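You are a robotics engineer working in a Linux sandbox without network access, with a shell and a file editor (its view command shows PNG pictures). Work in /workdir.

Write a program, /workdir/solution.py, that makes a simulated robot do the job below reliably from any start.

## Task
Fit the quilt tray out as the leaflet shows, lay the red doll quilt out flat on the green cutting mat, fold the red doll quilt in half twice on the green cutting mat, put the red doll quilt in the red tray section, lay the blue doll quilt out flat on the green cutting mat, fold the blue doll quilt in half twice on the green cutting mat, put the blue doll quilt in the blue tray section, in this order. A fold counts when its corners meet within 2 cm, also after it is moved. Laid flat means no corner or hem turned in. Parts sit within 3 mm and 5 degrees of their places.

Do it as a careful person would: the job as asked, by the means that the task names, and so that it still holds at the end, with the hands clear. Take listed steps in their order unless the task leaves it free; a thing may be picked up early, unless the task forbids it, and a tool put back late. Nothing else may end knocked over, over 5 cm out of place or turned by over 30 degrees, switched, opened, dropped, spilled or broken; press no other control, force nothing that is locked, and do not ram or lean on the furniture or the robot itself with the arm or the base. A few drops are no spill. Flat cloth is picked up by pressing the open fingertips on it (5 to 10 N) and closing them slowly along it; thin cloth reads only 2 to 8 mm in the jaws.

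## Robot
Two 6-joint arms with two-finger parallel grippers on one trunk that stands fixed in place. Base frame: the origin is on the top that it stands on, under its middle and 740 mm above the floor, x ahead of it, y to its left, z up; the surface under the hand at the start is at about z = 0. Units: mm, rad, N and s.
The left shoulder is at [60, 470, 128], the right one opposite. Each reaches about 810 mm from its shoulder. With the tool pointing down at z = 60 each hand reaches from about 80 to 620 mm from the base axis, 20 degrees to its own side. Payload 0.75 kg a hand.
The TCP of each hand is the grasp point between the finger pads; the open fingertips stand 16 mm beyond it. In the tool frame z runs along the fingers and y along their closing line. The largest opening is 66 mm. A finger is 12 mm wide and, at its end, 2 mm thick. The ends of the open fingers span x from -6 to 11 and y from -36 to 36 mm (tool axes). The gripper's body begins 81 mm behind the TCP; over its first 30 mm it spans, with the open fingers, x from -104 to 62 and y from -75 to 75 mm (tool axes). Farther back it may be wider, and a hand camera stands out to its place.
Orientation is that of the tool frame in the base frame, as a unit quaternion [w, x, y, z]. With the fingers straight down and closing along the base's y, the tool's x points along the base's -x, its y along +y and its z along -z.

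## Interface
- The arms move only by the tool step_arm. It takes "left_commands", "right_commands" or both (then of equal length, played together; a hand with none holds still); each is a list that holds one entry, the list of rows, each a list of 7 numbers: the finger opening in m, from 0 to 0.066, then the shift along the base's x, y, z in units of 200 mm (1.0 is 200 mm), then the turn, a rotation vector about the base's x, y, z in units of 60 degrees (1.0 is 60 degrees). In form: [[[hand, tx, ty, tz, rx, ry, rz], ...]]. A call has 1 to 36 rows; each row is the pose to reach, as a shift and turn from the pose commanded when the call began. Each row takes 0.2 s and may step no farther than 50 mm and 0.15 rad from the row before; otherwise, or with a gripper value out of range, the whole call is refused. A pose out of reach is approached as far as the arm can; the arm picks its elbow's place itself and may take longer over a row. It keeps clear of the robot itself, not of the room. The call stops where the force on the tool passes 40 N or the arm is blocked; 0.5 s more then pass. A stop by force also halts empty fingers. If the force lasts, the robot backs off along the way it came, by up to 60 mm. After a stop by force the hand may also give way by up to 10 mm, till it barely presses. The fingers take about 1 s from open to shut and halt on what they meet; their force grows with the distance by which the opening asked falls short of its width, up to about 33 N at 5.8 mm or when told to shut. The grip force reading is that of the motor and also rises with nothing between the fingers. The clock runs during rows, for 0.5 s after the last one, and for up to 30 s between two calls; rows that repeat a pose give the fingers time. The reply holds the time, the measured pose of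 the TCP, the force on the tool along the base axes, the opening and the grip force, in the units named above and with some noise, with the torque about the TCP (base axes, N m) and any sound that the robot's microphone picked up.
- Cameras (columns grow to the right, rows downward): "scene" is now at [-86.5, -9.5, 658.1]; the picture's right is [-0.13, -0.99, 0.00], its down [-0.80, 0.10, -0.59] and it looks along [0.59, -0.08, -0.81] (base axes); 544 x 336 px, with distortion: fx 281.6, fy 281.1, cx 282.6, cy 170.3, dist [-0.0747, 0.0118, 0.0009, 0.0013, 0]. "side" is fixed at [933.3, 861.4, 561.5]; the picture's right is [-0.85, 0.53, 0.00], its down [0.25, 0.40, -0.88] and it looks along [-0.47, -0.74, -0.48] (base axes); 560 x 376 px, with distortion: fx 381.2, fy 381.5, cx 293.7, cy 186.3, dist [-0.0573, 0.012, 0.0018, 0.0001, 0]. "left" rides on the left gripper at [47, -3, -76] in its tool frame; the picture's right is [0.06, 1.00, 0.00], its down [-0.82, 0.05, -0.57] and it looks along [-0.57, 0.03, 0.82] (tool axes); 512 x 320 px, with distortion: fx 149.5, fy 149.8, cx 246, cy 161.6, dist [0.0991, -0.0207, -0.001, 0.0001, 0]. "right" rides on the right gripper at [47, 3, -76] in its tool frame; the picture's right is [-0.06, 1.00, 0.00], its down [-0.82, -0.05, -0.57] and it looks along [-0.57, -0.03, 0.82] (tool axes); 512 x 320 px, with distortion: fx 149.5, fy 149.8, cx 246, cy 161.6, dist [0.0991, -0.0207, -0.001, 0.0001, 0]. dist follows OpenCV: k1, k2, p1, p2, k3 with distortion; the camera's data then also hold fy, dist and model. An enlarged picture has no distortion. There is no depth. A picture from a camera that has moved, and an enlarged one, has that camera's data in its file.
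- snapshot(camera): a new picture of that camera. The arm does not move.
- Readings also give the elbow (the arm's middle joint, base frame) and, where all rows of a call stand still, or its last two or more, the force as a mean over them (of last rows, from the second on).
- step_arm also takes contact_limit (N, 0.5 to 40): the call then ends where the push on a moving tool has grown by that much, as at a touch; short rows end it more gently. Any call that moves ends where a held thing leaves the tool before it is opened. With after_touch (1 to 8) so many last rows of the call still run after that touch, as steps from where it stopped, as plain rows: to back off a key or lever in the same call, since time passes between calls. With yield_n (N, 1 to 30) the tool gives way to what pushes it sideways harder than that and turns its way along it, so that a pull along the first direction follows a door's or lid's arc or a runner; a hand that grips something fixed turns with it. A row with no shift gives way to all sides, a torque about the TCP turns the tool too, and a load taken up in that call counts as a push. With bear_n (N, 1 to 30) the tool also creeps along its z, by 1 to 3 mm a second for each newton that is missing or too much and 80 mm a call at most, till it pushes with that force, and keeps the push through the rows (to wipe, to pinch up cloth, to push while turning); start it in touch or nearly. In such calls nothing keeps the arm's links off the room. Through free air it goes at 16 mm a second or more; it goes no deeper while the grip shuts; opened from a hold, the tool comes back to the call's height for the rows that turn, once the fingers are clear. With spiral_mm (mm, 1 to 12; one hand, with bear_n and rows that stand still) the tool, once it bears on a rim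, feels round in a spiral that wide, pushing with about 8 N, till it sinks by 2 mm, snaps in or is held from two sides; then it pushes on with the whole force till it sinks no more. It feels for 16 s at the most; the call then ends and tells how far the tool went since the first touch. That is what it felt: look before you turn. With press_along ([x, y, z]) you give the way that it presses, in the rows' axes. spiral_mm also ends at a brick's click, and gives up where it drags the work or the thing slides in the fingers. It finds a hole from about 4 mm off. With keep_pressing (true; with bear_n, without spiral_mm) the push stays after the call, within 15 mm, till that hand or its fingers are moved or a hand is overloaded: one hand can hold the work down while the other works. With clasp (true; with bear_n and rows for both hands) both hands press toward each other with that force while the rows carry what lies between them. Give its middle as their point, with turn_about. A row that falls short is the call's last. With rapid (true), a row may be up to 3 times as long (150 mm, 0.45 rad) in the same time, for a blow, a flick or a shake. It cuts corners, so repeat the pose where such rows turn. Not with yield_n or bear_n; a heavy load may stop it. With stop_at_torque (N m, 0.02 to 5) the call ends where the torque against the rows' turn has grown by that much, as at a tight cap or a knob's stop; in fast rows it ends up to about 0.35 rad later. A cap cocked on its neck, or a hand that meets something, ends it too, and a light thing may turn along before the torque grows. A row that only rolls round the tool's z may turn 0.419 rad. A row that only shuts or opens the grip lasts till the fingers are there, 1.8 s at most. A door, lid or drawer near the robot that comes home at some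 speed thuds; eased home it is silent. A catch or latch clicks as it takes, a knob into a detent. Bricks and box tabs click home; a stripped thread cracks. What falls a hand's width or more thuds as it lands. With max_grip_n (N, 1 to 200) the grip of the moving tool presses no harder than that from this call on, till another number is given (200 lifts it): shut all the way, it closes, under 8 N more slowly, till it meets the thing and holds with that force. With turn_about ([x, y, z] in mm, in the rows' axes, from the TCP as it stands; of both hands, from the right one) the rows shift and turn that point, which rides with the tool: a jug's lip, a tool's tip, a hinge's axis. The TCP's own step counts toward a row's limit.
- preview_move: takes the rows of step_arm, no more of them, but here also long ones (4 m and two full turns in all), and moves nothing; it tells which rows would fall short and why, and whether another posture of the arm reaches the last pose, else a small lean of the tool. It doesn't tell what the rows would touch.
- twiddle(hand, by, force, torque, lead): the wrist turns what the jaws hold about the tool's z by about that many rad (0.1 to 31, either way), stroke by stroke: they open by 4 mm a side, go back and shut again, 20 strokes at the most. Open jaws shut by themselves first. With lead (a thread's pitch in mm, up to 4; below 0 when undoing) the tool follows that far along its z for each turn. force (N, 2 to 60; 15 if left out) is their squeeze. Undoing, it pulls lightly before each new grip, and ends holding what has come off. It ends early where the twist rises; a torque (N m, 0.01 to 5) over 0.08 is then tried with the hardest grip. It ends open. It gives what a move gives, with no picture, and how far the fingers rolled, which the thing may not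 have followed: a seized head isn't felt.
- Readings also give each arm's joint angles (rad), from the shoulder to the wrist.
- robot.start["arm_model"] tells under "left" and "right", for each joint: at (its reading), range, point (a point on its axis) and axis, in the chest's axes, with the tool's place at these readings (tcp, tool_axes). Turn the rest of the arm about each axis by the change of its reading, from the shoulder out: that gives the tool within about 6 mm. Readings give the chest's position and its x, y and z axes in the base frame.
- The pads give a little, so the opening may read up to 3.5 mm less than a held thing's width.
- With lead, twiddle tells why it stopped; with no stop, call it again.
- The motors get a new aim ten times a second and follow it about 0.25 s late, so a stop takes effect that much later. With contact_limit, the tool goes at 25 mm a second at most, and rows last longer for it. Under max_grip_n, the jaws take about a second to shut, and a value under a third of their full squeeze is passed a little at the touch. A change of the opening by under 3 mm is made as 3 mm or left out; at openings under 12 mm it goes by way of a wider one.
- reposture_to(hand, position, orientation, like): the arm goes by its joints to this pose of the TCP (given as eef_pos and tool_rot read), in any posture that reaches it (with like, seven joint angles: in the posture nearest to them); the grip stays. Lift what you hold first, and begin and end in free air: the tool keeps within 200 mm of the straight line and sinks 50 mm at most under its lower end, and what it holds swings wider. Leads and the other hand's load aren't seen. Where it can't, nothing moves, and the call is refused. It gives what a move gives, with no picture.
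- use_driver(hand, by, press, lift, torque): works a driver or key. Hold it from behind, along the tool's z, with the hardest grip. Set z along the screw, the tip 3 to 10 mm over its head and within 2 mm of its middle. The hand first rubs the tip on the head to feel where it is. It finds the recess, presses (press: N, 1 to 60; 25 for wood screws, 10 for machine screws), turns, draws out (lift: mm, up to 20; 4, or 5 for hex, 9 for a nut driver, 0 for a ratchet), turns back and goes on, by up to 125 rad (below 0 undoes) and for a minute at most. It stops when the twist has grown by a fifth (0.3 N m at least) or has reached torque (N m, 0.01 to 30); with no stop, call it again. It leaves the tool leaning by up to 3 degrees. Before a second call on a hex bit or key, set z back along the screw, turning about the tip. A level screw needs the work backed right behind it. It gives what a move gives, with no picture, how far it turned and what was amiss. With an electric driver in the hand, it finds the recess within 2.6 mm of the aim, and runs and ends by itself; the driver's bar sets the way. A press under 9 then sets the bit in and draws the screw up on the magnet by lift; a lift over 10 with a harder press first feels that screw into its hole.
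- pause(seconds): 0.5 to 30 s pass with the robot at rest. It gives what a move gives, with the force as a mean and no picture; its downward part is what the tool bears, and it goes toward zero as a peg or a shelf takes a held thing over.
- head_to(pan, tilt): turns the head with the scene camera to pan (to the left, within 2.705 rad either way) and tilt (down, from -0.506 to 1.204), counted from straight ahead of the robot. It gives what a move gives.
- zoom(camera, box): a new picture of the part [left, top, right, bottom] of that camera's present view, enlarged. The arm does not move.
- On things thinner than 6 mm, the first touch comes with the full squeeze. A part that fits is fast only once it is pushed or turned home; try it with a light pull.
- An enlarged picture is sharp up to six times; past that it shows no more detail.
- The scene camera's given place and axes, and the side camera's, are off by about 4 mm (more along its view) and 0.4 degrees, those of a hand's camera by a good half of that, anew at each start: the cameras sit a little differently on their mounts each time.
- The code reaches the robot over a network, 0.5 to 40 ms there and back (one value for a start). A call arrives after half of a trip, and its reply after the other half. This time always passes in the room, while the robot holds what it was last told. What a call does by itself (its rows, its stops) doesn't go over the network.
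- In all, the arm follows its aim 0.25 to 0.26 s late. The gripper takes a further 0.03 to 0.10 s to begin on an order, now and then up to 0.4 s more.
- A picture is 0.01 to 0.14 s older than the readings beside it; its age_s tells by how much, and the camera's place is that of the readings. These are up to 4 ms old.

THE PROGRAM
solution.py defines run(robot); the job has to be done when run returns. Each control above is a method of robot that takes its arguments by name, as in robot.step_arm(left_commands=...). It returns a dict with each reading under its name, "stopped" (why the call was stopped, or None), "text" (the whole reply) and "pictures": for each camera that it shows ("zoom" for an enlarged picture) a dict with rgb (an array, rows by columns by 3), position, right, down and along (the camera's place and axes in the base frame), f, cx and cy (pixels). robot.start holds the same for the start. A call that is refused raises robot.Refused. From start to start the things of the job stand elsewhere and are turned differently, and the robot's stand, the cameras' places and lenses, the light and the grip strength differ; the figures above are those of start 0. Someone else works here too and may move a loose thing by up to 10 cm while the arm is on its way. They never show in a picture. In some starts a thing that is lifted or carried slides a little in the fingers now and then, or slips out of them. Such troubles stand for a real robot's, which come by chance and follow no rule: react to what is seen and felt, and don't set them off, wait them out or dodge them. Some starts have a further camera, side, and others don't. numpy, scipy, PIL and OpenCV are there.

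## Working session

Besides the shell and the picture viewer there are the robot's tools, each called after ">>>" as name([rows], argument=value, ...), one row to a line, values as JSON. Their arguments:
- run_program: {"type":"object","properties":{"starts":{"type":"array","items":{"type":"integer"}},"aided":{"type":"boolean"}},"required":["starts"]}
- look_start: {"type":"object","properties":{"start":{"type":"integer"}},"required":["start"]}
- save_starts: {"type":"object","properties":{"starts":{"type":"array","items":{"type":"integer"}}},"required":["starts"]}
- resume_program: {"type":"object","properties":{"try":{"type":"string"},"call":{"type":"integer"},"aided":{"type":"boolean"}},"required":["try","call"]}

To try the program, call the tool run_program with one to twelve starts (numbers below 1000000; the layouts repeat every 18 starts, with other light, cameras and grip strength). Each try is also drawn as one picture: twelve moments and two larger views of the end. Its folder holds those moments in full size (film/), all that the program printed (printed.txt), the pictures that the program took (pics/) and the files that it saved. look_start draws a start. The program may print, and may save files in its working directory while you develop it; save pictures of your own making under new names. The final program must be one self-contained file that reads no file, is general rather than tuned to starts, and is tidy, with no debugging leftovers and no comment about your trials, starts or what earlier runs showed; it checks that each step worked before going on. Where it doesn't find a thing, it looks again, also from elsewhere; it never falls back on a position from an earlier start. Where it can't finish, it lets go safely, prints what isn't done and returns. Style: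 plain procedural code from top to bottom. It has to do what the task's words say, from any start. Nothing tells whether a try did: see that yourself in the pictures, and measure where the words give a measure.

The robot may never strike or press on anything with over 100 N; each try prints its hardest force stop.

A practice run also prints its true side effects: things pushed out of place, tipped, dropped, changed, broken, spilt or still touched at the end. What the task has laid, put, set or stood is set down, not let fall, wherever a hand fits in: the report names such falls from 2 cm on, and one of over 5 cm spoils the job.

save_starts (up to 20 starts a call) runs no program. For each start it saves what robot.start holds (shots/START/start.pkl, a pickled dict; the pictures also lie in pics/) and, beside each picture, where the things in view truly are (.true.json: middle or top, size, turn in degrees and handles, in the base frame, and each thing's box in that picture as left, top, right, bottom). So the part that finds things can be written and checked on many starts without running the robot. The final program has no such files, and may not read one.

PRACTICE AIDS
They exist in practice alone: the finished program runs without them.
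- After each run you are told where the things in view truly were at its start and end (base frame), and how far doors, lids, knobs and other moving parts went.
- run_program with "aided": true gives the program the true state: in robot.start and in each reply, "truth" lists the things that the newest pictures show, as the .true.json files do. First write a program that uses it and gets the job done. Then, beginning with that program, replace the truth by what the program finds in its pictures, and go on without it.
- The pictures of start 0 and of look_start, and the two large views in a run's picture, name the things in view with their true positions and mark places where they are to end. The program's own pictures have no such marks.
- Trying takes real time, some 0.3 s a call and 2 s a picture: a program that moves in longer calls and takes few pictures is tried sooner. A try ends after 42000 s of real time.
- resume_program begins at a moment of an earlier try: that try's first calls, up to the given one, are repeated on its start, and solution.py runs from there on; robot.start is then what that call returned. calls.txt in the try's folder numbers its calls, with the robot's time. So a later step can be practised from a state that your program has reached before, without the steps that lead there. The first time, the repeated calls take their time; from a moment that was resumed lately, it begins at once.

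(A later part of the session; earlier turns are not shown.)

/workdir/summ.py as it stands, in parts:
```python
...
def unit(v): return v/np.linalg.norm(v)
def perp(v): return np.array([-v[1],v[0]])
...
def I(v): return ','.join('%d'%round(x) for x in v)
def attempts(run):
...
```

>>> run_program(starts=[33,34,35,36,37,38,39,40,41,42,43,44], aided=true)

```text
start 33: the program ran to its end; ended at 722 s after 410 calls; force stops 0; side effects: none; picture: runs/055_start33/film.png
truly, at the start (base frame, mm): oak quilt tray middle [379.0, -417.0, 25.0], turned -90.0 degrees; tray divider middle [299.0, -245.0, 36.0], turned 6.0 degrees; cedar block middle [429.0, -231.0, 24.0], turned 6.0 degrees; lavender block middle [488.0, -225.0, 24.0], turned 6.0 degrees; cedar block middle [548.0, -218.0, 24.0], turned 6.0 degrees; red doll quilt middle [298.0, 218.0, 20.0], its own corners [[296.0, 214.0, 3.0], [377.0, 276.0, 10.0], [418.0, 149.0, 22.0], [221.0, 128.0, 3.0]], 35% lying open; green cutting mat top [380.0, -50.0, 0.0], turned -90.0 degrees; red tray section top [275.0, -418.0, 6.0], turned -90.0 degrees; blue doll quilt middle [548.0, 211.0, 22.0], its own corners [[460.0, 215.0, 3.0], [576.0, 277.0, 3.0], [668.0, 195.0, 9.0], [546.0, 214.0, 74.0]], 28% lying open; blue tray section top [483.0, -417.0, 6.0], turned -90.0 degrees; fittings holder middle [384.0, -236.0, 10.0], turned -84.0 degrees
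truly, at the end (base frame, mm): oak quilt tray middle [379.0, -417.0, 25.0], turned -90.0 degrees; tray divider middle [299.0, -245.0, 36.0], turned 6.0 degrees; cedar block middle [429.0, -231.0, 24.0], turned 6.0 degrees; lavender block middle [488.0, -225.0, 24.0], turned 6.0 degrees; cedar block middle [548.0, -218.0, 24.0], turned 6.0 degrees; red doll quilt middle [295.0, -49.0, 13.0], its own corners [[199.0, -24.0, 3.0], [203.0, -39.0, 12.0], [204.0, -28.0, 17.0], [202.0, -23.0, 22.0]], 26% lying open; green cutting mat top [380.0, -50.0, 0.0], turned -90.0 degrees; red tray section top [275.0, -418.0, 6.0], turned -90.0 degrees; blue doll quilt middle [548.0, 211.0, 21.0], its own corners [[460.0, 215.0, 3.0], [576.0, 277.0, 3.0], [668.0, 195.0, 9.0], [546.0, 207.0, 73.0]], 28% lying open; blue tray section top [483.0, -417.0, 6.0], turned -90.0 degrees; fittings holder middle [384.0, -236.0, 10.0], turned -84.0 degrees
wall 7211 sim 722

start 34: the program ran to its end; ended at 595 s after 328 calls; force stops 0; side effects: none; picture: runs/055_start34/film.png
truly, at the start (base frame, mm): oak quilt tray middle [381.0, -418.0, 25.0], turned -92.0 degrees; tray divider middle [290.0, -234.0, 36.0], turned 1.0 degrees; cedar block middle [420.0, -233.0, 24.0], turned 1.0 degrees; lavender block middle [480.0, -232.0, 24.0], turned 1.0 degrees; cedar block middle [540.0, -231.0, 24.0], turned 1.0 degrees; red doll quilt middle [298.0, 218.0, 20.0], its own corners [[296.0, 214.0, 3.0], [377.0, 276.0, 10.0], [418.0, 149.0, 22.0], [221.0, 128.0, 3.0]], 35% lying open; green cutting mat top [380.0, -50.0, 0.0], turned -90.0 degrees; red tray section top [277.0, -415.0, 6.0], turned -92.0 degrees; blue doll quilt middle [548.0, 211.0, 22.0],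 its own corners [[460.0, 215.0, 3.0], [576.0, 277.0, 3.0], [668.0, 195.0, 9.0], [546.0, 214.0, 74.0]], 28% lying open; blue tray section top [485.0, -421.0, 6.0], turned -92.0 degrees; fittings holder middle [375.0, -233.0, 10.0], turned -89.0 degrees
truly, at the end (base frame, mm): oak quilt tray middle [381.0, -418.0, 25.0], turned -92.0 degrees; tray divider middle [316.0, -226.0, 36.0], turned 0.0 degrees; cedar block middle [429.0, -232.0, 24.0], turned 0.0 degrees; lavender block middle [485.0, -232.0, 24.0], turned 0.0 degrees; cedar block middle [545.0, -231.0, 24.0], turned 0.0 degrees; red doll quilt middle [299.0, -50.0, 13.0], its own corners [[216.0, -39.0, 15.0], [201.0, -51.0, 10.0], [197.0, -40.0, 5.0], [209.0, -30.0, 29.0]], 28% lying open; green cutting mat top [380.0, -50.0, 0.0], turned -90.0 degrees; red tray section top [277.0, -415.0, 6.0], turned -92.0 degrees; blue doll quilt middle [548.0, 211.0, 22.0], its own corners [[460.0, 215.0, 3.0], [576.0, 277.0, 3.0], [668.0, 195.0, 9.0], [546.0, 214.0, 74.0]], 28% lying open; blue tray section top [485.0, -421.0, 6.0], turned -92.0 degrees; fittings holder middle [380.0, -232.0, 10.0], turned -90.0 degrees
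wall 6068 sim 595

start 35: the program ran to its end; ended at 771 s after 424 calls; force stops 0; side effects: none; picture: runs/055_start35/film.png
truly, at the start (base frame, mm): oak quilt tray middle [385.0, -410.0, 25.0], turned -90.0 degrees; tray divider middle [290.0, -229.0, 36.0], turned 0.0 degrees; cedar block middle [420.0, -229.0, 24.0], turned 0.0 degrees; lavender block middle [480.0, -229.0, 24.0], turned 0.0 degrees; cedar block middle [540.0, -229.0, 24.0], turned 0.0 degrees; red doll quilt middle [298.0, 218.0, 20.0], its own corners [[296.0, 214.0, 3.0], [377.0, 276.0, 10.0], [418.0, 149.0, 22.0], [221.0, 128.0, 3.0]], 35% lying open; green cutting mat top [380.0, -50.0, 0.0], turned -90.0 degrees; red tray section top [281.0, -410.0, 6.0], turned -90.0 degrees; blue doll quilt middle [548.0, 211.0, 22.0], its own corners [[460.0, 215.0, 3.0], [576.0, 277.0, 3.0], [668.0, 195.0, 9.0], [546.0, 214.0, 74.0]], 28% lying open; blue tray section top [489.0, -410.0, 6.0], turned -90.0 degrees; fittings holder middle [375.0, -229.0, 10.0], turned -90.0 degrees
truly, at the end (base frame, mm): oak quilt tray middle [385.0, -410.0, 25.0], turned -90.0 degrees; tray divider middle [290.0, -229.0, 36.0], turned 0.0 degrees; cedar block middle [420.0, -229.0, 24.0], turned 0.0 degrees; lavender block middle [480.0, -229.0, 24.0], turned 0.0 degrees; cedar block middle [540.0, -229.0, 24.0], turned 0.0 degrees; red doll quilt middle [297.0, -54.0, 13.0], its own corners [[213.0, -43.0, 24.0], [196.0, -39.0, 7.0], [198.0, -45.0, 11.0], [203.0, -50.0, 18.0]], 28% lying open; green cutting mat top [380.0, -50.0, 0.0], turned -90.0 degrees; red tray section top [281.0, -410.0, 6.0], turned -90.0 degrees; blue doll quilt middle [548.0, 211.0, 22.0],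 its own corners [[460.0, 215.0, 3.0], [576.0, 277.0, 3.0], [668.0, 195.0, 9.0], [546.0, 214.0, 74.0]], 28% lying open; blue tray section top [489.0, -410.0, 6.0], turned -90.0 degrees; fittings holder middle [375.0, -229.0, 10.0], turned -90.0 degrees
wall 7912 sim 770

start 36: the program ran to its end; ended at 656 s after 371 calls; force stops 0; side effects: none; picture: runs/055_start36/film.png
truly, at the start (base frame, mm): oak quilt tray middle [379.0, -368.0, 25.0], turned -87.0 degrees; tray divider middle [290.0, -195.0, 36.0], turned 0.0 degrees; cedar block middle [420.0, -195.0, 24.0], turned 0.0 degrees; lavender block middle [480.0, -195.0, 24.0], turned 0.0 degrees; cedar block middle [540.0, -195.0, 24.0], turned 0.0 degrees; red doll quilt middle [298.0, 268.0, 20.0], its own corners [[296.0, 264.0, 3.0], [377.0, 326.0, 10.0], [418.0, 199.0, 22.0], [221.0, 178.0, 3.0]], 35% lying open; green cutting mat top [380.0, 0.0, 0.0], turned -90.0 degrees; red tray section top [275.0, -373.0, 6.0], turned -87.0 degrees; blue doll quilt middle [548.0, 261.0, 22.0], its own corners [[460.0, 265.0, 3.0], [576.0, 327.0, 3.0], [668.0, 245.0, 9.0], [546.0, 264.0, 74.0]], 28% lying open; blue tray section top [483.0, -362.0, 6.0], turned -87.0 degrees; fittings holder middle [375.0, -195.0, 10.0], turned -90.0 degrees
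truly, at the end (base frame, mm): oak quilt tray middle [379.0, -368.0, 25.0], turned -87.0 degrees; tray divider middle [290.0, -195.0, 36.0], turned 0.0 degrees; cedar block middle [420.0, -195.0, 24.0], turned 0.0 degrees; lavender block middle [480.0, -195.0, 24.0], turned 0.0 degrees; cedar block middle [540.0, -195.0, 24.0], turned 0.0 degrees; red doll quilt middle [298.0, -2.0, 13.0], its own corners [[208.0, 1.0, 18.0], [201.0, 12.0, 12.0], [199.0, 12.0, 6.0], [208.0, 11.0, 27.0]], 27% lying open; green cutting mat top [380.0, 0.0, 0.0], turned -90.0 degrees; red tray section top [275.0, -373.0, 6.0], turned -87.0 degrees; blue doll quilt middle [548.0, 261.0, 22.0], its own corners [[460.0, 265.0, 3.0], [576.0, 327.0, 3.0], [668.0, 245.0, 9.0], [546.0, 263.0, 74.0]], 28% lying open; blue tray section top [483.0, -362.0, 6.0], turned -87.0 degrees; fittings holder middle [375.0, -195.0, 10.0], turned -90.0 degrees
wall 7059 sim 656

start 37: the program ran to its end; ended at 685 s after 375 calls; force stops 0; side effects: none; picture: runs/055_start37/film.png
truly, at the start (base frame, mm): oak quilt tray middle [375.0, -366.0, 25.0], turned -91.0 degrees; tray divider middle [290.0, -195.0, 36.0], turned 0.0 degrees; cedar block middle [420.0, -195.0, 24.0], turned 0.0 degrees; lavender block middle [480.0, -195.0, 24.0], turned 0.0 degrees; cedar block middle [540.0, -195.0, 24.0], turned 0.0 degrees; red doll quilt middle [298.0, 268.0, 20.0], its own corners [[296.0, 264.0, 3.0], [377.0, 326.0, 10.0], [418.0, 199.0, 22.0], [221.0, 178.0, 3.0]], 35% lying open; green cutting mat top [380.0, 0.0, 0.0], turned -90.0 degrees; red tray section top [271.0, -365.0, 6.0], turned -91.0 degrees; blue doll quilt middle [548.0, 261.0, 22.0], its own corners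 [[460.0, 265.0, 3.0], [576.0, 327.0, 3.0], [668.0, 245.0, 9.0], [546.0, 264.0, 74.0]], 28% lying open; blue tray section top [479.0, -368.0, 6.0], turned -91.0 degrees; fittings holder middle [375.0, -195.0, 10.0], turned -90.0 degrees; quilt tray leaflet middle [682.0, -31.0, 133.0], turned -90.0 degrees
truly, at the end (base frame, mm): oak quilt tray middle [375.0, -366.0, 25.0], turned -91.0 degrees; tray divider middle [290.0, -195.0, 36.0], turned 0.0 degrees; cedar block middle [420.0, -195.0, 24.0], turned 0.0 degrees; lavender block middle [480.0, -195.0, 24.0], turned 0.0 degrees; cedar block middle [540.0, -195.0, 24.0], turned 0.0 degrees; red doll quilt middle [296.0, 0.0, 12.0], its own corners [[204.0, 21.0, 22.0], [197.0, 8.0, 15.0], [205.0, 12.0, 9.0], [200.0, 19.0, 3.0]], 28% lying open; green cutting mat top [380.0, 0.0, 0.0], turned -90.0 degrees; red tray section top [271.0, -365.0, 6.0], turned -91.0 degrees; blue doll quilt middle [548.0, 261.0, 22.0], its own corners [[460.0, 265.0, 3.0], [576.0, 327.0, 3.0], [668.0, 245.0, 9.0], [546.0, 264.0, 74.0]], 28% lying open; blue tray section top [479.0, -368.0, 6.0], turned -91.0 degrees; fittings holder middle [375.0, -195.0, 10.0], turned -90.0 degrees
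wall 7187 sim 685

start 38: the program ran to its end; ended at 759 s after 413 calls; force stops 0; side effects: none; picture: runs/055_start38/film.png
truly, at the start (base frame, mm): oak quilt tray middle [382.0, -418.0, 25.0], turned -91.0 degrees; tray divider middle [291.0, -233.0, 36.0], turned 0.0 degrees; cedar block middle [421.0, -234.0, 24.0], turned 0.0 degrees; lavender block middle [481.0, -234.0, 24.0], turned 0.0 degrees; cedar block middle [541.0, -234.0, 24.0], turned 0.0 degrees; red doll quilt middle [298.0, 218.0, 20.0], its own corners [[296.0, 214.0, 3.0], [377.0, 276.0, 10.0], [418.0, 149.0, 22.0], [221.0, 128.0, 3.0]], 35% lying open; green cutting mat top [380.0, -50.0, 0.0], turned -90.0 degrees; red tray section top [278.0, -416.0, 6.0], turned -91.0 degrees; blue doll quilt middle [548.0, 211.0, 22.0], its own corners [[460.0, 215.0, 3.0], [576.0, 277.0, 3.0], [668.0, 195.0, 9.0], [546.0, 214.0, 74.0]], 28% lying open; blue tray section top [486.0, -420.0, 6.0], turned -91.0 degrees; fittings holder middle [376.0, -233.0, 10.0], turned -90.0 degrees
truly, at the end (base frame, mm): oak quilt tray middle [382.0, -418.0, 25.0], turned -91.0 degrees; tray divider middle [291.0, -233.0, 36.0], turned 0.0 degrees; cedar block middle [417.0, -235.0, 24.0], turned 6.0 degrees; lavender block middle [481.0, -234.0, 24.0], turned 0.0 degrees; cedar block middle [541.0, -234.0, 24.0], turned 0.0 degrees; red doll quilt middle [297.0, -50.0, 14.0], its own corners [[201.0, -22.0, 3.0], [209.0, -35.0, 9.0], [207.0, -32.0, 15.0], [205.0, -21.0, 19.0]], 26% lying open; green cutting mat top [380.0, -50.0, 0.0], turned -90.0 degrees; red tray section top [278.0, -416.0, 6.0], turned -91.0 degrees; blue doll quilt middle [548.0, 211.0, 22.0],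 its own corners [[460.0, 215.0, 3.0], [576.0, 277.0, 3.0], [668.0, 195.0, 9.0], [546.0, 213.0, 74.0]], 28% lying open; blue tray section top [486.0, -420.0, 6.0], turned -91.0 degrees; fittings holder middle [376.0, -233.0, 10.0], turned -90.0 degrees
wall 7474 sim 758

start 39: the program ran to its end; ended at 793 s after 443 calls; force stops 2, the hardest at 47 N; side effects: none; picture: runs/055_start39/film.png
truly, at the start (base frame, mm): oak quilt tray middle [373.0, -419.0, 25.0], turned -90.0 degrees; tray divider middle [298.0, -246.0, 36.0], turned 3.0 degrees; cedar block middle [428.0, -239.0, 24.0], turned 3.0 degrees; lavender block middle [487.0, -235.0, 24.0], turned 3.0 degrees; cedar block middle [547.0, -232.0, 24.0], turned 3.0 degrees; red doll quilt middle [298.0, 218.0, 20.0], its own corners [[296.0, 214.0, 3.0], [377.0, 276.0, 10.0], [418.0, 149.0, 22.0], [221.0, 128.0, 3.0]], 35% lying open; green cutting mat top [380.0, -50.0, 0.0], turned -90.0 degrees; red tray section top [269.0, -418.0, 6.0], turned -90.0 degrees; blue doll quilt middle [548.0, 211.0, 22.0], its own corners [[460.0, 215.0, 3.0], [576.0, 277.0, 3.0], [668.0, 195.0, 9.0], [546.0, 214.0, 74.0]], 28% lying open; blue tray section top [477.0, -419.0, 6.0], turned -90.0 degrees; fittings holder middle [383.0, -241.0, 10.0], turned -87.0 degrees
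truly, at the end (base frame, mm): oak quilt tray middle [373.0, -419.0, 25.0], turned -90.0 degrees; tray divider middle [301.0, -265.0, 36.0], turned 7.0 degrees; cedar block middle [428.0, -244.0, 24.0], turned 6.0 degrees; lavender block middle [487.0, -238.0, 24.0], turned 6.0 degrees; cedar block middle [547.0, -231.0, 24.0], turned 7.0 degrees; red doll quilt middle [298.0, -49.0, 12.0], its own corners [[203.0, -35.0, 9.0], [204.0, -28.0, 3.0], [207.0, -32.0, 27.0], [203.0, -33.0, 14.0]], 27% lying open; green cutting mat top [380.0, -50.0, 0.0], turned -90.0 degrees; red tray section top [269.0, -418.0, 6.0], turned -90.0 degrees; blue doll quilt middle [548.0, 211.0, 22.0], its own corners [[460.0, 215.0, 3.0], [576.0, 277.0, 3.0], [668.0, 195.0, 9.0], [546.0, 214.0, 74.0]], 28% lying open; blue tray section top [477.0, -419.0, 6.0], turned -90.0 degrees; fittings holder middle [383.0, -250.0, 10.0], turned -83.0 degrees
wall 7865 sim 793

start 40: the program ran to its end; ended at 866 s after 465 calls; force stops 0; side effects: none; picture: runs/055_start40/film.png
truly, at the start (base frame, mm): oak quilt tray middle [379.0, -410.0, 25.0], turned -90.0 degrees; tray divider middle [305.0, -236.0, 36.0], turned 0.0 degrees; cedar block middle [435.0, -236.0, 24.0], turned 0.0 degrees; lavender block middle [495.0, -236.0, 24.0], turned 0.0 degrees; cedar block middle [555.0, -236.0, 24.0], turned 0.0 degrees; red doll quilt middle [298.0, 218.0, 20.0], its own corners [[296.0, 214.0, 3.0], [377.0, 276.0, 10.0], [418.0, 149.0, 22.0], [221.0, 128.0, 3.0]], 35% lying open; green cutting mat top [380.0, -50.0, 0.0], turned -90.0 degrees; red tray section top [275.0, -409.0, 6.0], turned -90.0 degrees; blue doll quilt middle [548.0, 211.0, 22.0],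 its own corners [[460.0, 215.0, 3.0], [576.0, 277.0, 3.0], [668.0, 195.0, 9.0], [546.0, 214.0, 74.0]], 28% lying open; blue tray section top [483.0, -410.0, 6.0], turned -90.0 degrees; fittings holder middle [390.0, -236.0, 10.0], turned -90.0 degrees
truly, at the end (base frame, mm): oak quilt tray middle [379.0, -410.0, 25.0], turned -90.0 degrees; tray divider middle [295.0, -230.0, 36.0], turned 0.0 degrees; cedar block middle [435.0, -236.0, 24.0], turned 0.0 degrees; lavender block middle [495.0, -236.0, 24.0], turned 0.0 degrees; cedar block middle [555.0, -236.0, 24.0], turned 0.0 degrees; red doll quilt middle [312.0, -36.0, 13.0], its own corners [[228.0, -6.0, 24.0], [224.0, -15.0, 18.0], [214.0, -18.0, 9.0], [215.0, -11.0, 3.0]], 27% lying open; green cutting mat top [380.0, -50.0, 0.0], turned -90.0 degrees; red tray section top [275.0, -409.0, 6.0], turned -90.0 degrees; blue doll quilt middle [548.0, 211.0, 22.0], its own corners [[460.0, 215.0, 3.0], [576.0, 277.0, 3.0], [668.0, 195.0, 9.0], [546.0, 214.0, 74.0]], 28% lying open; blue tray section top [483.0, -410.0, 6.0], turned -90.0 degrees; fittings holder middle [390.0, -236.0, 10.0], turned -90.0 degrees
wall 8485 sim 866

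start 41: the program ran to its end; ended at 713 s after 355 calls; force stops 0; side effects: none; picture: runs/055_start41/film.png
truly, at the start (base frame, mm): oak quilt tray middle [375.0, -349.0, 25.0], turned -91.0 degrees; tray divider middle [290.0, -195.0, 36.0], turned 0.0 degrees; cedar block middle [420.0, -195.0, 24.0], turned 0.0 degrees; lavender block middle [480.0, -195.0, 24.0], turned 0.0 degrees; cedar block middle [540.0, -195.0, 24.0], turned 0.0 degrees; red doll quilt middle [298.0, 268.0, 20.0], its own corners [[296.0, 264.0, 3.0], [377.0, 326.0, 10.0], [418.0, 199.0, 22.0], [221.0, 178.0, 3.0]], 35% lying open; green cutting mat top [380.0, 0.0, 0.0], turned -90.0 degrees; red tray section top [271.0, -347.0, 6.0], turned -91.0 degrees; blue doll quilt middle [548.0, 261.0, 22.0], its own corners [[460.0, 265.0, 3.0], [576.0, 327.0, 3.0], [668.0, 245.0, 9.0], [546.0, 264.0, 74.0]], 28% lying open; blue tray section top [479.0, -351.0, 6.0], turned -91.0 degrees; fittings holder middle [375.0, -195.0, 10.0], turned -90.0 degrees; quilt tray leaflet middle [690.0, -50.0, 133.0], turned -90.0 degrees
truly, at the end (base frame, mm): oak quilt tray middle [375.0, -349.0, 25.0], turned -91.0 degrees; tray divider middle [290.0, -195.0, 36.0], turned 0.0 degrees; cedar block middle [420.0, -195.0, 24.0], turned 0.0 degrees; lavender block middle [480.0, -195.0, 24.0], turned 0.0 degrees; cedar block middle [540.0, -195.0, 24.0], turned 0.0 degrees; red doll quilt middle [304.0, 133.0, 9.0], its own corners [[158.0, 279.0, 24.0], [318.0, 169.0, 3.0], [367.0, -69.0, 16.0], [333.0, 191.0, 4.0]], 48% lying open; green cutting mat top [380.0, 0.0, 0.0], turned -90.0 degrees; red tray section top [271.0, -347.0, 6.0], turned -91.0 degrees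; blue doll quilt middle [548.0, 261.0, 22.0], its own corners [[460.0, 265.0, 3.0], [576.0, 327.0, 3.0], [668.0, 245.0, 9.0], [546.0, 264.0, 74.0]], 28% lying open; blue tray section top [479.0, -351.0, 6.0], turned -91.0 degrees; fittings holder middle [375.0, -195.0, 10.0], turned -90.0 degrees
n.py", line 1907, in lay_flat
    r=_lf(colour); log('FLAT',colour); CAMS[-1]['corners']=r; CAMS[-1]['accepted']=True; return r
  File "solution.py", line 1482, in lay_flat
    raise Unfinished(f"the {colour} quilt could not be laid flat")
<run_path>.Unfinished: the red quilt could not be laid flat

wall 7671 sim 713

start 42: the program ran to its end; ended at 611 s after 337 calls; force stops 0; side effects: none; picture: runs/055_start42/film.png
truly, at the start (base frame, mm): oak quilt tray middle [380.0, -412.0, 25.0], turned -90.0 degrees; tray divider middle [291.0, -224.0, 36.0], turned -1.0 degrees; cedar block middle [421.0, -225.0, 24.0], turned -1.0 degrees; lavender block middle [481.0, -226.0, 24.0], turned -1.0 degrees; cedar block middle [541.0, -227.0, 24.0], turned -1.0 degrees; red doll quilt middle [298.0, 218.0, 20.0], its own corners [[296.0, 214.0, 3.0], [377.0, 276.0, 10.0], [418.0, 149.0, 22.0], [221.0, 128.0, 3.0]], 35% lying open; green cutting mat top [380.0, -50.0, 0.0], turned -90.0 degrees; red tray section top [276.0, -412.0, 6.0], turned -90.0 degrees; blue doll quilt middle [548.0, 211.0, 22.0], its own corners [[460.0, 215.0, 3.0], [576.0, 277.0, 3.0], [668.0, 195.0, 9.0], [546.0, 214.0, 74.0]], 28% lying open; blue tray section top [484.0, -412.0, 6.0], turned -90.0 degrees; fittings holder middle [376.0, -225.0, 10.0], turned -91.0 degrees
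truly, at the end (base frame, mm): oak quilt tray middle [380.0, -412.0, 25.0], turned -90.0 degrees; tray divider middle [291.0, -224.0, 36.0], turned -1.0 degrees; cedar block middle [421.0, -225.0, 24.0], turned -1.0 degrees; lavender block middle [481.0, -226.0, 24.0], turned -1.0 degrees; cedar block middle [541.0, -227.0, 24.0], turned -1.0 degrees; red doll quilt middle [299.0, -49.0, 12.0], its own corners [[209.0, -35.0, 9.0], [202.0, -24.0, 10.0], [207.0, -24.0, 21.0], [205.0, -38.0, 15.0]], 28% lying open; green cutting mat top [380.0, -50.0, 0.0], turned -90.0 degrees; red tray section top [276.0, -412.0, 6.0], turned -90.0 degrees; blue doll quilt middle [548.0, 211.0, 22.0], its own corners [[460.0, 215.0, 3.0], [576.0, 277.0, 3.0], [668.0, 195.0, 9.0], [546.0, 214.0, 74.0]], 28% lying open; blue tray section top [484.0, -412.0, 6.0], turned -90.0 degrees; fittings holder middle [376.0, -225.0, 10.0], turned -91.0 degrees
wall 6290 sim 610

start 43: the program ran to its end; ended at 623 s after 339 calls; force stops 0; side effects: none; picture: runs/055_start43/film.png
truly, at the start (base frame, mm): oak quilt tray middle [385.0, -360.0, 25.0], turned -90.0 degrees; tray divider middle [295.0, -192.0, 36.0], turned -1.0 degrees; cedar block middle [425.0, -194.0, 24.0], turned -1.0 degrees; lavender block middle [485.0, -195.0, 24.0], turned -1.0 degrees; cedar block middle [545.0, -196.0, 24.0], turned -1.0 degrees; red doll quilt middle [298.0, 268.0, 20.0], its own corners [[296.0, 264.0, 3.0], [377.0, 326.0, 10.0], [418.0, 199.0, 22.0], [221.0, 178.0, 3.0]], 35% lying open; green cutting mat top [380.0, 0.0, 0.0], turned -90.0 degrees; red tray section top [281.0, -360.0, 6.0], turned -90.0 degrees; blue doll quilt middle [548.0, 261.0,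 22.0], its own corners [[460.0, 265.0, 3.0], [576.0, 327.0, 3.0], [668.0, 245.0, 9.0], [546.0, 264.0, 74.0]], 28% lying open; blue tray section top [489.0, -360.0, 6.0], turned -90.0 degrees; fittings holder middle [380.0, -194.0, 10.0], turned -91.0 degrees; quilt tray leaflet middle [690.0, -50.0, 133.0], turned -90.0 degrees
truly, at the end (base frame, mm): oak quilt tray middle [385.0, -360.0, 25.0], turned -90.0 degrees; tray divider middle [295.0, -192.0, 36.0], turned -1.0 degrees; cedar block middle [425.0, -194.0, 24.0], turned -1.0 degrees; lavender block middle [485.0, -195.0, 24.0], turned -1.0 degrees; cedar block middle [545.0, -196.0, 24.0], turned -1.0 degrees; red doll quilt middle [299.0, 6.0, 13.0], its own corners [[207.0, 19.0, 17.0], [203.0, 15.0, 12.0], [200.0, 25.0, 3.0], [207.0, 29.0, 27.0]], 27% lying open; green cutting mat top [380.0, 0.0, 0.0], turned -90.0 degrees; red tray section top [281.0, -360.0, 6.0], turned -90.0 degrees; blue doll quilt middle [548.0, 261.0, 22.0], its own corners [[460.0, 265.0, 3.0], [576.0, 327.0, 3.0], [668.0, 245.0, 9.0], [546.0, 264.0, 74.0]], 28% lying open; blue tray section top [489.0, -360.0, 6.0], turned -90.0 degrees; fittings holder middle [380.0, -194.0, 10.0], turned -91.0 degrees
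wall 6000 sim 623

start 44: the program ran to its end; ended at 822 s after 448 calls; force stops 0; side effects: none; picture: runs/055_start44/film.png
truly, at the start (base frame, mm): oak quilt tray middle [379.0, -353.0, 25.0], turned -92.0 degrees; tray divider middle [302.0, -194.0, 36.0], turned 0.0 degrees; cedar block middle [432.0, -195.0, 24.0], turned 0.0 degrees; lavender block middle [492.0, -195.0, 24.0], turned 0.0 degrees; cedar block middle [552.0, -195.0, 24.0], turned 0.0 degrees; red doll quilt middle [298.0, 268.0, 20.0], its own corners [[296.0, 264.0, 3.0], [377.0, 326.0, 10.0], [418.0, 199.0, 22.0], [221.0, 178.0, 3.0]], 35% lying open; green cutting mat top [380.0, 0.0, 0.0], turned -90.0 degrees; red tray section top [275.0, -350.0, 6.0], turned -92.0 degrees; blue doll quilt middle [548.0, 261.0, 22.0], its own corners [[460.0, 265.0, 3.0], [576.0, 327.0, 3.0], [668.0, 245.0, 9.0], [546.0, 264.0, 74.0]], 28% lying open; blue tray section top [483.0, -356.0, 6.0], turned -92.0 degrees; fittings holder middle [387.0, -195.0, 10.0], turned -90.0 degrees
truly, at the end (base frame, mm): oak quilt tray middle [379.0, -353.0, 25.0], turned -92.0 degrees; tray divider middle [302.0, -194.0, 36.0], turned 0.0 degrees; cedar block middle [432.0, -195.0, 24.0], turned 0.0 degrees; lavender block middle [492.0, -195.0, 24.0], turned 0.0 degrees; cedar block middle [552.0, -195.0, 24.0], turned 0.0 degrees; red doll quilt middle [293.0, 3.0, 13.0], its own corners [[205.0, 19.0, 8.0], [202.0, 32.0, 3.0], [199.0, 27.0, 21.0], [192.0, 21.0, 11.0]], 27% lying open; green cutting mat top [380.0, 0.0, 0.0], turned -90.0 degrees; red tray section top [275.0, -350.0, 6.0], turned -92.0 degrees; blue doll quilt middle [548.0, 261.0, 22.0], its own corners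 [[460.0, 265.0, 3.0], [576.0, 327.0, 3.0], [668.0, 245.0, 9.0], [546.0, 263.0, 74.0]], 28% lying open; blue tray section top [483.0, -356.0, 6.0], turned -92.0 degrees; fittings holder middle [387.0, -195.0, 10.0], turned -90.0 degrees
wall 8075 sim 822
```

```bash
cd /workdir; cat > an9.py <<'EOF'
from summ import *
# drape fold 1 + fold 2 breakdown. corner order 0 near R,1 far R,2 far L,3 near L; T = near ones
def rows(runs):
  for run in runs:
    try: D,A=attempts(run)
    except FileNotFoundError: print(run,'no log'); continue
    used=D['state'].get('used',[])
    for i,a in enumerate(A):
        nxt=A[i+1]['k'] if i+1<len(A) else 1e9; a['P']={u[1]:u[2] for u in used if a['k']<u[0]<=nxt}; a['id']='%s%s:%d'%(run.split('start')[-1],a['colour'][0],a['k']); yield a
if __name__=='__main__':
  out=[]
  for a in rows(sys.argv[2:]):
    S=a['st']; P=a['P']
    if sys.argv[1]=='1' and 'f1' in P:
        p=P['f1']; s='%s b%d %d/%d %s %s w%d'%(p['release'],p['bite'],p['left'],p['right'],a['id'],a['lays'],np.linalg.norm(a['flat'][0]-a['flat'][3]))
        if 'f1mid' in S and S['f1mid']['lower'] and 'fold_by_hem' in S:
            M=S['f1mid']['C']; lw=unit((M[2]-M[1])[:2]); aw=-perp(lw); L=lambda d:I([d[:2]@aw,d[:2]@lw]); F=S['fold_by_hem']['C']; lo=S['f1mid']['lower']; E=S['f1end']
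            s+=' g%.1f/%.1f hem%d'%(E['gap']['left'],E['gap']['right'],(M[1,0]+M[2,0])/2-S['f1mid']['mat'][0])
            for h,t,b in (('left',3,2),('right',0,1)): s+=' | %s see(%s) dB(%s) T-tip(%s) T-B(%s)'%(h[0],L(lo[h]-M[b,:2]),L(F[b]-M[b]),L(F[t]-E['tools'][h][0]),L(F[t]-F[b]))
            if 'turn_strip' in S: C=S['turn_strip']['C']; lw=unit((C[2]-C[1])[:2]); aw=-perp(lw); s+=' | sw (%s) (%s)'%(L(C[3]-C[2]),L(C[0]-C[1]))
        else: s+=' FAIL '+str({k:v['gap'] for k,v in S.items() if k.startswith('f1')})
        out.append(s)
    if sys.argv[1]=='2' and 'f2' in P:
        p=P['f2']; s='%s b%d t%.2f %s'%(p['release'],p['bite'],p['tilt'],a['id']); C0=S['turn_strip']['C']; aw=unit((C0[2]-C0[1])[:2]); lw=perp(aw); L=lambda d:I([d[:2]@aw,d[:2]@lw])
        s+=' l%d T-B r(%s) l(%s)'%(np.linalg.norm(C0[2]-C0[1]),L(C0[0]-C0[1]),L(C0[3]-C0[2]))
        if 'f2shut' in S: t0=S['f2shut']['tools']['left'][0]; s+=' g%.1f tip-L4(%s)'%(S['f2shut']['gap']['left'],L(t0-C0[2]))
        if 'f2end' in S and 'fold_by_end' in S:
            M=S['f2mid']['C']; E=S['f2end']; t1=E['tools']['left'][0]; F=S['fold_by_end']['C']
            s+=' see(%s) | g%.1f held L4(%s) L3(%s) | dL1(%s) L4-tip(%s) L3-tip(%s) | L2(%s) L3(%s) L4(%s)%s'%(L(S['f2mid']['lower']['left']-M[1,:2]),E['gap']['left'],L(E['C'][2]-t1),L(E['C'][3]-t1),L(F[1]-M[1]),L(F[2]-t1),L(F[3]-t1),L(F[0]-F[1]),L(F[3]-F[1]),L(F[2]-F[1]),'' if S['fold_by_end'].get('accepted') else '!REJ')
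        else: s+=' FAIL'
        out.append(s)
  print('\n'.join(sorted(out)))
EOF
python3 an9.py 1 runs/055*; python3 an9.py 2 runs/055*
```

```text
draw b26 12/3 34r:33 CCHHHH w295 g2.4/2.5 hem-147 | l see(-1,2) dB(1,1) T-tip(-15,23) T-B(9,-12) | r see(-3,-2) dB(0,0) T-tip(-19,-15) T-B(5,2) | sw (7,-10) (3,1)
draw b26 12/3 35r:94 HCHHH w294 g2.5/2.6 hem-163 | l see(-2,-1) dB(-1,-2) T-tip(-24,21) T-B(2,-17) | r see(-1,-1) dB(-3,-1) T-tip(-19,-21) T-B(8,-1) | sw (3,-17) (6,-2)
draw b26 12/3 37r:65 HCCCHHH w297 g2.5/3.2 hem-144 | l see(-2,2) dB(-1,-2) T-tip(-23,18) T-B(4,-18) | r see(2,-1) dB(0,0) T-tip(-8,-24) T-B(19,1) | sw (4,-16) (16,2)
draw b26 12/3 38r:94 HCHHHH w275 g2.3/2.3 hem-154 | l see(0,2) dB(0,0) T-tip(-13,15) T-B(13,-19) | r see(-1,-1) dB(-5,0) T-tip(-13,-20) T-B(18,-2) | sw (8,-19) (17,-1)
draw b26 12/3 42r:85 CHH w274 g2.2/2.2 hem-173 | l see(-4,3) dB(0,0) T-tip(-14,21) T-B(8,-14) | r see(-3,-2) dB(-1,0) T-tip(-8,-22) T-B(16,0) | sw (9,-14) (14,0)
draw b26 12/3 44r:64 HCCHHH w292 g2.4/2.2 hem-160 | l see(-3,4) dB(0,0) T-tip(-20,20) T-B(3,-12) | r see(-3,-2) dB(2,0) T-tip(-11,-16) T-B(11,5) | sw (4,-12) (10,4)
draw b26 7/7 33r:63 HCHHHH w272 g3.2/5.3 hem-159 | l see(-2,0) dB(-1,1) T-tip(-20,23) T-B(4,-8) | r see(1,-1) dB(-1,0) T-tip(-3,-16) T-B(25,2) | sw (6,-5) (12,2)
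draw b26 7/7 36r:27 CHH w297 g3.4/3.5 hem-161 | l see(-1,1) dB(2,0) T-tip(-12,23) T-B(11,-10) | r see(-1,-1) dB(0,0) T-tip(-19,-19) T-B(8,-3) | sw (10,-8) (8,-3)
draw b26 7/7 39r:58 HHHH w274 g3.6/5.4 hem-162 | l see(-4,2) dB(0,-2) T-tip(-23,14) T-B(0,-14) | r see(-1,-2) dB(-4,0) T-tip(-22,-22) T-B(7,-6) | sw (-1,-13) (5,-5)
draw b26 7/7 43r:74 HCCHHHHH w297 g2.3/3.0 hem-160 | l see(-1,2) dB(4,-3) T-tip(-11,15) T-B(9,-9) | r see(-2,-1) dB(-6,-3) T-tip(-17,-16) T-B(12,-1) | sw (8,-9) (12,-1)
draw b40 12/3 37r:26 CHH w294 g6.1/5.0 hem-152 | l see(-3,1) dB(1,0) T-tip(-33,18) T-B(4,-16) | r see(-1,-1) dB(0,-1) T-tip(-36,-15) T-B(4,6) | sw (5,-14) (4,6)
draw b40 12/3 44r:29 CHHH w297 g5.1/6.4 hem-163 | l see(-4,0) dB(-2,-3) T-tip(-34,19) T-B(5,-14) | r see(0,-2) dB(0,0) T-tip(-23,-24) T-B(17,-4) | sw (6,-13) (15,-3)
draw b40 7/7 33r:28 CHHH w297 g6.3/4.0 hem-147 | l see(-4,4) dB(0,0) T-tip(-36,17) T-B(0,-12) | r see(0,0) dB(0,0) T-tip(-8,-18) T-B(31,1) | sw (2,-10) (19,-2)
draw b40 7/7 35r:62 HHHHHH w273 g3.7/4.4 hem-147 | l see(-2,2) dB(2,1) T-tip(-35,18) T-B(2,-14) | r see(0,-1) dB(-5,0) T-tip(-34,-14) T-B(10,-2) | sw (2,-13) (8,-1)
draw b40 7/7 38r:60 HCHHHH w294 g4.7/4.3 hem-151 | l see(1,2) dB(1,0) T-tip(-32,19) T-B(8,-11) | r see(-2,-1) dB(1,-2) T-tip(-27,-19) T-B(11,-1) | sw (7,-10) (7,1)
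draw b40 7/7 39r:29 CCHH w275 g4.0/4.0 hem-166 | l see(-4,2) dB(3,1) T-tip(-33,16) T-B(0,-14) | r see(-2,-2) dB(-4,1) T-tip(-6,-19) T-B(35,-4) | sw (1,-14) (21,-6)
draw b40 7/7 40r:103 HHCCHHHHHHH w271 g3.8/5.6 hem-148 | l see(-4,2) dB(2,1) T-tip(-30,19) T-B(2,-15) | r see(-17,-16) dB(-4,0) T-tip(-38,-15) T-B(-11,-16) | sw (1,-15) (6,-3)
draw b40 7/7 42r:57 HHH w275 g2.4/2.5 hem-124 | l see(-33,4) dB(-11,3) T-tip(-22,16) T-B(-4,-13) | r see(-29,-5) dB(-5,1) T-tip(-17,-19) T-B(-1,-5) | sw (-4,-10) (-2,-3)
draw b40 7/7 43r:33 CCHHHH w296 g3.7/4.4 hem-155 | l see(-5,3) dB(-1,2) T-tip(-34,18) T-B(2,-9) | r see(-4,-3) dB(-4,-1) T-tip(-15,-21) T-B(26,-3) | sw (4,-9) (15,-3)
drop b40 12/3 36r:90 CCHCHH w296 g4.0/4.8 hem-154 | l see(-17,11) dB(0,0) T-tip(-27,19) T-B(-7,-7) | r see(-1,-1) dB(-1,0) T-tip(-31,-21) T-B(4,1) | sw (6,-14) (2,2)
drop b40 12/3 40r:56 HHH w293 g4.5/4.1 hem-155 | l see(-4,2) dB(0,0) T-tip(-37,11) T-B(-5,-23) | r see(1,-2) dB(0,0) T-tip(-29,-18) T-B(7,1) | sw (-5,-22) (3,4)
drop b40 7/7 35r:28 CHHH w297 g2.5/3.8 hem-153 | l see(0,2) dB(1,0) T-tip(-39,23) T-B(-4,-6) | r see(0,-1) dB(-2,-1) T-tip(-37,-16) T-B(0,0) | sw (-3,-6) (-1,-1)
drop b40 7/7 38r:26 CHH w296 g6.2/5.1 hem-149 | l see(-4,4) dB(1,0) T-tip(-38,18) T-B(-8,-11) | r see(-3,-2) dB(-2,0) T-tip(-34,-17) T-B(2,-2) | sw (-7,-10) (2,-1)
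drop b40 7/7 42r:29 CCHH w275 g3.8/3.8 hem-155 | l see(-2,3) dB(0,0) T-tip(-33,19) T-B(2,-13) | r see(2,-2) dB(0,-1) T-tip(-26,-19) T-B(11,-1) | sw (3,-11) (10,-1)
iron b40 12/3 33r:94 HCHH w274 g3.2/6.3 hem-156 | l see(-2,1) dB(-3,3) T-tip(-33,28) T-B(6,-13) | r see(0,0) dB(-3,1) T-tip(-28,-23) T-B(14,-5) | sw (4,-11) (14,-4)
iron b40 12/3 34r:66 HHHHHH w295 g6.2/6.2 hem-154 | l see(-2,3) dB(5,-1) T-tip(-22,13) T-B(8,-19) | r see(-2,-4) dB(-10,0) T-tip(-34,-22) T-B(13,-4) | sw (8,-18) (11,-3)
iron b40 12/3 39r:99 HHCCCCHHH w271 g6.4/6.4 hem-140 | l see(-2,3) dB(-3,-1) T-tip(-39,15) T-B(1,-16) | r see(-2,-2) dB(-7,2) T-tip(-37,-24) T-B(6,-6) | sw (2,-15) (5,-5)
iron b40 12/3 40r:29 CHHH w298 g6.1/6.1 hem-143 | l see(-3,2) dB(-4,0) T-tip(-37,21) T-B(2,-13) | r see(0,-1) dB(-8,2) T-tip(-26,-17) T-B(18,2) | sw (3,-12) (12,3)
iron b40 12/3 41r:29 CCHH w276 g5.5/3.5 hem-166 | l see(-1,3) dB(-3,3) T-tip(-37,23) T-B(4,-14) | r see(0,-3) dB(0,3) T-tip(-7,-17) T-B(31,0) | sw (5,-13) (15,1)
iron b40 7/7 36r:54 HHH w297 g9.0/6.2 hem-141 | l see(-1,2) dB(-3,-1) T-tip(-39,12) T-B(1,-15) | r see(-2,0) dB(-6,3) T-tip(-26,-20) T-B(16,-8) | sw (0,-13) (5,-5)
iron b40 7/7 37r:90 HH w273 g3.6/3.6 hem-173 | l see(-5,2) dB(6,2) T-tip(-28,18) T-B(-1,-13) | r see(0,-1) dB(3,1) T-tip(-19,-17) T-B(15,1) | sw (-1,-12) (9,0)
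iron b40 7/7 44r:101 HCCHHHH w272 g6.6/5.1 hem-151 | l see(-3,3) dB(-4,-1) T-tip(-44,11) T-B(-6,-14) | r see(1,-1) dB(1,1) T-tip(-24,-22) T-B(13,-5) | sw (-3,-12) (13,-4)
draw b32 t0.35 33r:94 l274 T-B r(-4,-14) l(-11,-4) g8.2 tip-L4(-31,-59) see(-1,1) | g7.2 held L4(21,52) L3(-20,54) | dL1(0,0) L4-tip(-28,59) L3-tip(-29,54) | L2(-5,-15) L3(2,-6) L4(3,-1)
draw b32 t0.35 35r:94 l295 T-B r(-2,-6) l(-17,-3) g4.5 tip-L4(-32,-60) see(-2,0) | g4.3 held L4(0,48) L3(-23,44) | dL1(-1,1) L4-tip(-20,51) L3-tip(-32,51) | L2(-2,-6) L3(-1,-13) L4(11,-13)
draw b32 t0.35 36r:27 l293 T-B r(-3,-8) l(-8,-10) g7.7 tip-L4(-34,-58) see(-1,1) | g6.8 held L4(24,47) L3(-11,48) | dL1(0,0) L4-tip(-28,59) L3-tip(-40,49) | L2(-3,-8) L3(-10,-10) L4(1,0)
draw b32 t0.35 37r:26 l295 T-B r(6,-4) l(-14,-5) g6.8 tip-L4(-36,-58) see(1,2) | g6.5 held L4(25,44) L3(-17,51) | dL1(1,1) L4-tip(-28,56) L3-tip(-37,49) | L2(5,-4) L3(-5,-9) L4(5,-2)
draw b32 t0.35 38r:94 l273 T-B r(-1,-17) l(-19,-8) g7.4 tip-L4(-31,-60) see(-1,0) | g6.6 held L4(23,50) L3(-22,46) | dL1(-1,1) L4-tip(-28,58) L3-tip(-33,48) | L2(-1,-15) L3(-1,-12) L4(4,-1)
draw b32 t0.35 39r:99 l273 T-B r(-5,-5) l(-15,-2) g6.8 tip-L4(-32,-59) see(-1,1) | g6.2 held L4(17,53) L3(-33,50) | dL1(0,0) L4-tip(-31,54) L3-tip(-35,55) | L2(-5,-5) L3(-4,-3) L4(0,-5)
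draw b32 t0.35 40r:56 l297 T-B r(4,-3) l(-22,5) g4.5 tip-L4(-33,-57) see(0,1) | g4.1 held L4(-18,47) L3(-20,55) | dL1(-1,0) L4-tip(-20,55) L3-tip(-20,60) | L2(2,-3) L3(14,1) L4(14,-4)
draw b32 t0.35 42r:85 l273 T-B r(0,-14) l(-14,-9) g7.0 tip-L4(-30,-57) see(-1,2) | g6.8 held L4(18,50) L3(-22,45) | dL1(0,0) L4-tip(-28,55) L3-tip(-37,45) | L2(-1,-13) L3(-6,-13) L4(4,-3)
draw b32 t0.35 44r:29 l293 T-B r(-3,-15) l(-13,-6) g7.4 tip-L4(-32,-57) see(0,1) | g6.7 held L4(28,41) L3(-21,48) | dL1(0,0) L4-tip(-34,54) L3-tip(-37,50) | L2(-4,-12) L3(-6,-10) L4(-3,-6)
draw b40 t0.35 33r:63 l272 T-B r(2,-12) l(-5,-6) g8.7 tip-L4(-35,-60) see(1,-1) | g6.7 held L4(21,55) L3(-36,52) | dL1(0,0) L4-tip(-31,60) L3-tip(-40,58) | L2(2,-13) L3(4,-4) L4(13,-2)
draw b40 t0.35 34r:66 l293 T-B r(-3,-11) l(-18,-8) g8.5 tip-L4(-34,-57) see(-2,2) | g6.5 held L4(28,43) L3(-24,43) | dL1(-3,-1) L4-tip(-27,57) L3-tip(-27,45) | L2(-3,-11) L3(16,-10) L4(16,1)
draw b40 t0.35 35r:62 l267 T-B r(-1,-8) l(-13,-2) g6.5 tip-L4(-40,-59) see(-3,0) | g5.9 held L4(22,47) L3(-27,50) | dL1(-1,0) L4-tip(-34,55) L3-tip(-43,50) | L2(-2,-6) L3(-2,-11) L4(8,-7)
draw b40 t0.35 36r:90 l296 T-B r(2,-2) l(-14,-6) g8.4 tip-L4(-39,-56) see(1,0) | g7.0 held L4(23,45) L3(-20,46) | dL1(0,0) L4-tip(-36,53) L3-tip(-42,45) | L2(2,-1) L3(1,-14) L4(7,-6)
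draw b40 t0.35 37r:90 l274 T-B r(0,-9) l(-12,1) g7.6 tip-L4(-36,-57) see(0,0) | g7.2 held L4(19,41) L3(4,52) | dL1(-7,-5) L4-tip(-44,54) L3-tip(-57,47) | L2(0,-9) L3(-9,-7) L4(4,-1)
draw b40 t0.35 38r:60 l296 T-B r(1,-7) l(-10,-7) g8.2 tip-L4(-35,-61) see(0,1) | g6.6 held L4(23,47) L3(-27,52) | dL1(0,0) L4-tip(-32,57) L3-tip(-39,53) | L2(0,-7) L3(2,-10) L4(9,-5)
draw b40 t0.35 39r:58 l271 T-B r(-5,-5) l(-13,1) g8.0 tip-L4(-28,-60) see(-3,1) | g6.0 held L4(27,42) L3(-37,50) | dL1(0,0) L4-tip(-35,56) L3-tip(-44,55) | L2(-6,-5) L3(-5,-5) L4(4,-4)
draw b40 t0.35 40r:29 l295 T-B r(3,-12) l(-12,-3) g9.4 tip-L4(-31,-60) see(3,2) | g6.8 held L4(22,49) L3(-18,48) | dL1(0,0) L4-tip(-29,56) L3-tip(-40,51) | L2(2,-10) L3(3,-9) L4(14,-3)
draw b40 t0.35 41r:29 l276 T-B r(1,-15) l(-13,-5) g6.6 tip-L4(-39,-58) see(0,2) | g5.5 held L4(23,46) L3(-19,51) | dL1(0,0) L4-tip(-37,55) L3-tip(-37,53) | L2(0,-13) L3(5,-7) L4(5,-5)
draw b40 t0.35 42r:57 l276 T-B r(-3,2) l(-10,4) g7.9 tip-L4(-40,-35) see(-1,30) | g7.3 held L4(19,22) L3(-11,28) | dL1(-1,0) L4-tip(-6,-10) L3-tip(-39,38) | L2(-3,1) L3(3,6) L4(36,-42)
draw b40 t0.35 43r:74 l297 T-B r(-1,-12) l(-9,-8) g7.4 tip-L4(-35,-58) see(-1,2) | g6.1 held L4(24,46) L3(-14,48) | dL1(0,0) L4-tip(-33,57) L3-tip(-39,49) | L2(-3,-10) L3(2,-9) L4(8,-1)
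draw b40 t0.35 44r:101 l271 T-B r(-4,-13) l(-12,3) g7.7 tip-L4(-41,-58) see(-3,-1) | g7.7 held L4(25,47) L3(-1,58) | dL1(-1,0) L4-tip(-46,57) L3-tip(-55,56) | L2(-5,-13) L3(-14,-4) L4(-5,-3)
drop b40 t0.70 33r:28 l293 T-B r(-2,-19) l(-10,-2) g8.4 tip-L4(-41,-46) see(0,-1) | g7.4 held L4(10,42) L3(-1,39) | dL1(0,4) L4-tip(-29,45) L3-tip(-39,40) | L2(-2,-13) L3(3,-11) L4(13,-6)
drop b40 t0.70 34r:33 l296 T-B r(1,-3) l(-10,-7) g8.3 tip-L4(-38,-42) see(0,3) | g7.4 held L4(16,34) L3(-25,35) | dL1(0,0) L4-tip(-27,50) L3-tip(-32,39) | L2(1,-4) L3(10,-7) L4(14,4)
drop b40 t0.70 35r:28 l297 T-B r(-1,1) l(-6,3) g8.1 tip-L4(-33,-46) see(0,1) | g6.3 held L4(7,40) L3(-28,43) | dL1(-1,1) L4-tip(-31,48) L3-tip(-42,47) | L2(-1,1) L3(2,-2) L4(14,-1)
drop b40 t0.70 36r:54 l290 T-B r(-5,-5) l(-13,0) g8.2 tip-L4(-35,-47) see(-3,1) | g6.1 held L4(2,41) L3(-29,40) | dL1(-1,1) L4-tip(-33,50) L3-tip(-44,46) | L2(-6,-4) L3(-4,0) L4(6,4)
drop b40 t0.70 37r:65 l290 T-B r(2,-16) l(-16,-4) g7.6 tip-L4(-38,-48) see(1,1) | g6.5 held L4(11,39) L3(-25,39) | dL1(0,0) L4-tip(-30,51) L3-tip(-32,44) | L2(1,-16) L3(12,-4) L4(14,3)
drop b40 t0.70 38r:26 l295 T-B r(-1,-2) l(-10,7) g7.0 tip-L4(-35,-47) see(0,0) | g6.2 held L4(16,36) L3(-29,49) | dL1(0,0) L4-tip(-26,52) L3-tip(-33,55) | L2(-3,-2) L3(9,5) L4(16,1)
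drop b40 t0.70 39r:29 l272 T-B r(-6,-21) l(-14,-1) g7.6 tip-L4(-35,-46) see(-3,2) | g6.2 held L4(16,35) L3(-25,43) | dL1(0,0) L4-tip(-28,47) L3-tip(-29,45) | L2(-7,-19) L3(11,-2) L4(13,1)
drop b40 t0.70 40r:103 l272 T-B r(-3,-6) l(-15,-1) g8.3 tip-L4(-34,-47) see(-2,0) | g6.1 held L4(5,39) L3(-17,42) | dL1(-1,-1) L4-tip(-27,49) L3-tip(-35,44) | L2(-5,-5) L3(5,-8) L4(14,-3)
drop b40 t0.70 42r:29 l271 T-B r(-1,-10) l(-11,-3) g7.0 tip-L4(-40,-51) see(-1,-1) | g6.6 held L4(10,42) L3(-11,37) | dL1(-1,-1) L4-tip(-33,44) L3-tip(-46,38) | L2(-1,-9) L3(-4,-13) L4(10,-7)
drop b40 t0.70 43r:33 l295 T-B r(-3,-15) l(-9,-4) g7.7 tip-L4(-38,-46) see(-2,3) | g6.2 held L4(12,33) L3(-34,36) | dL1(1,1) L4-tip(-33,46) L3-tip(-39,43) | L2(-5,-14) L3(0,-4) L4(6,-1)
drop b40 t0.70 44r:64 l293 T-B r(4,-10) l(-12,-4) g8.5 tip-L4(-39,-43) see(0,2) | g6.6 held L4(10,33) L3(-27,33) | dL1(0,0) L4-tip(-33,43) L3-tip(-37,37) | L2(0,-10) L3(5,-10) L4(9,-4)
```

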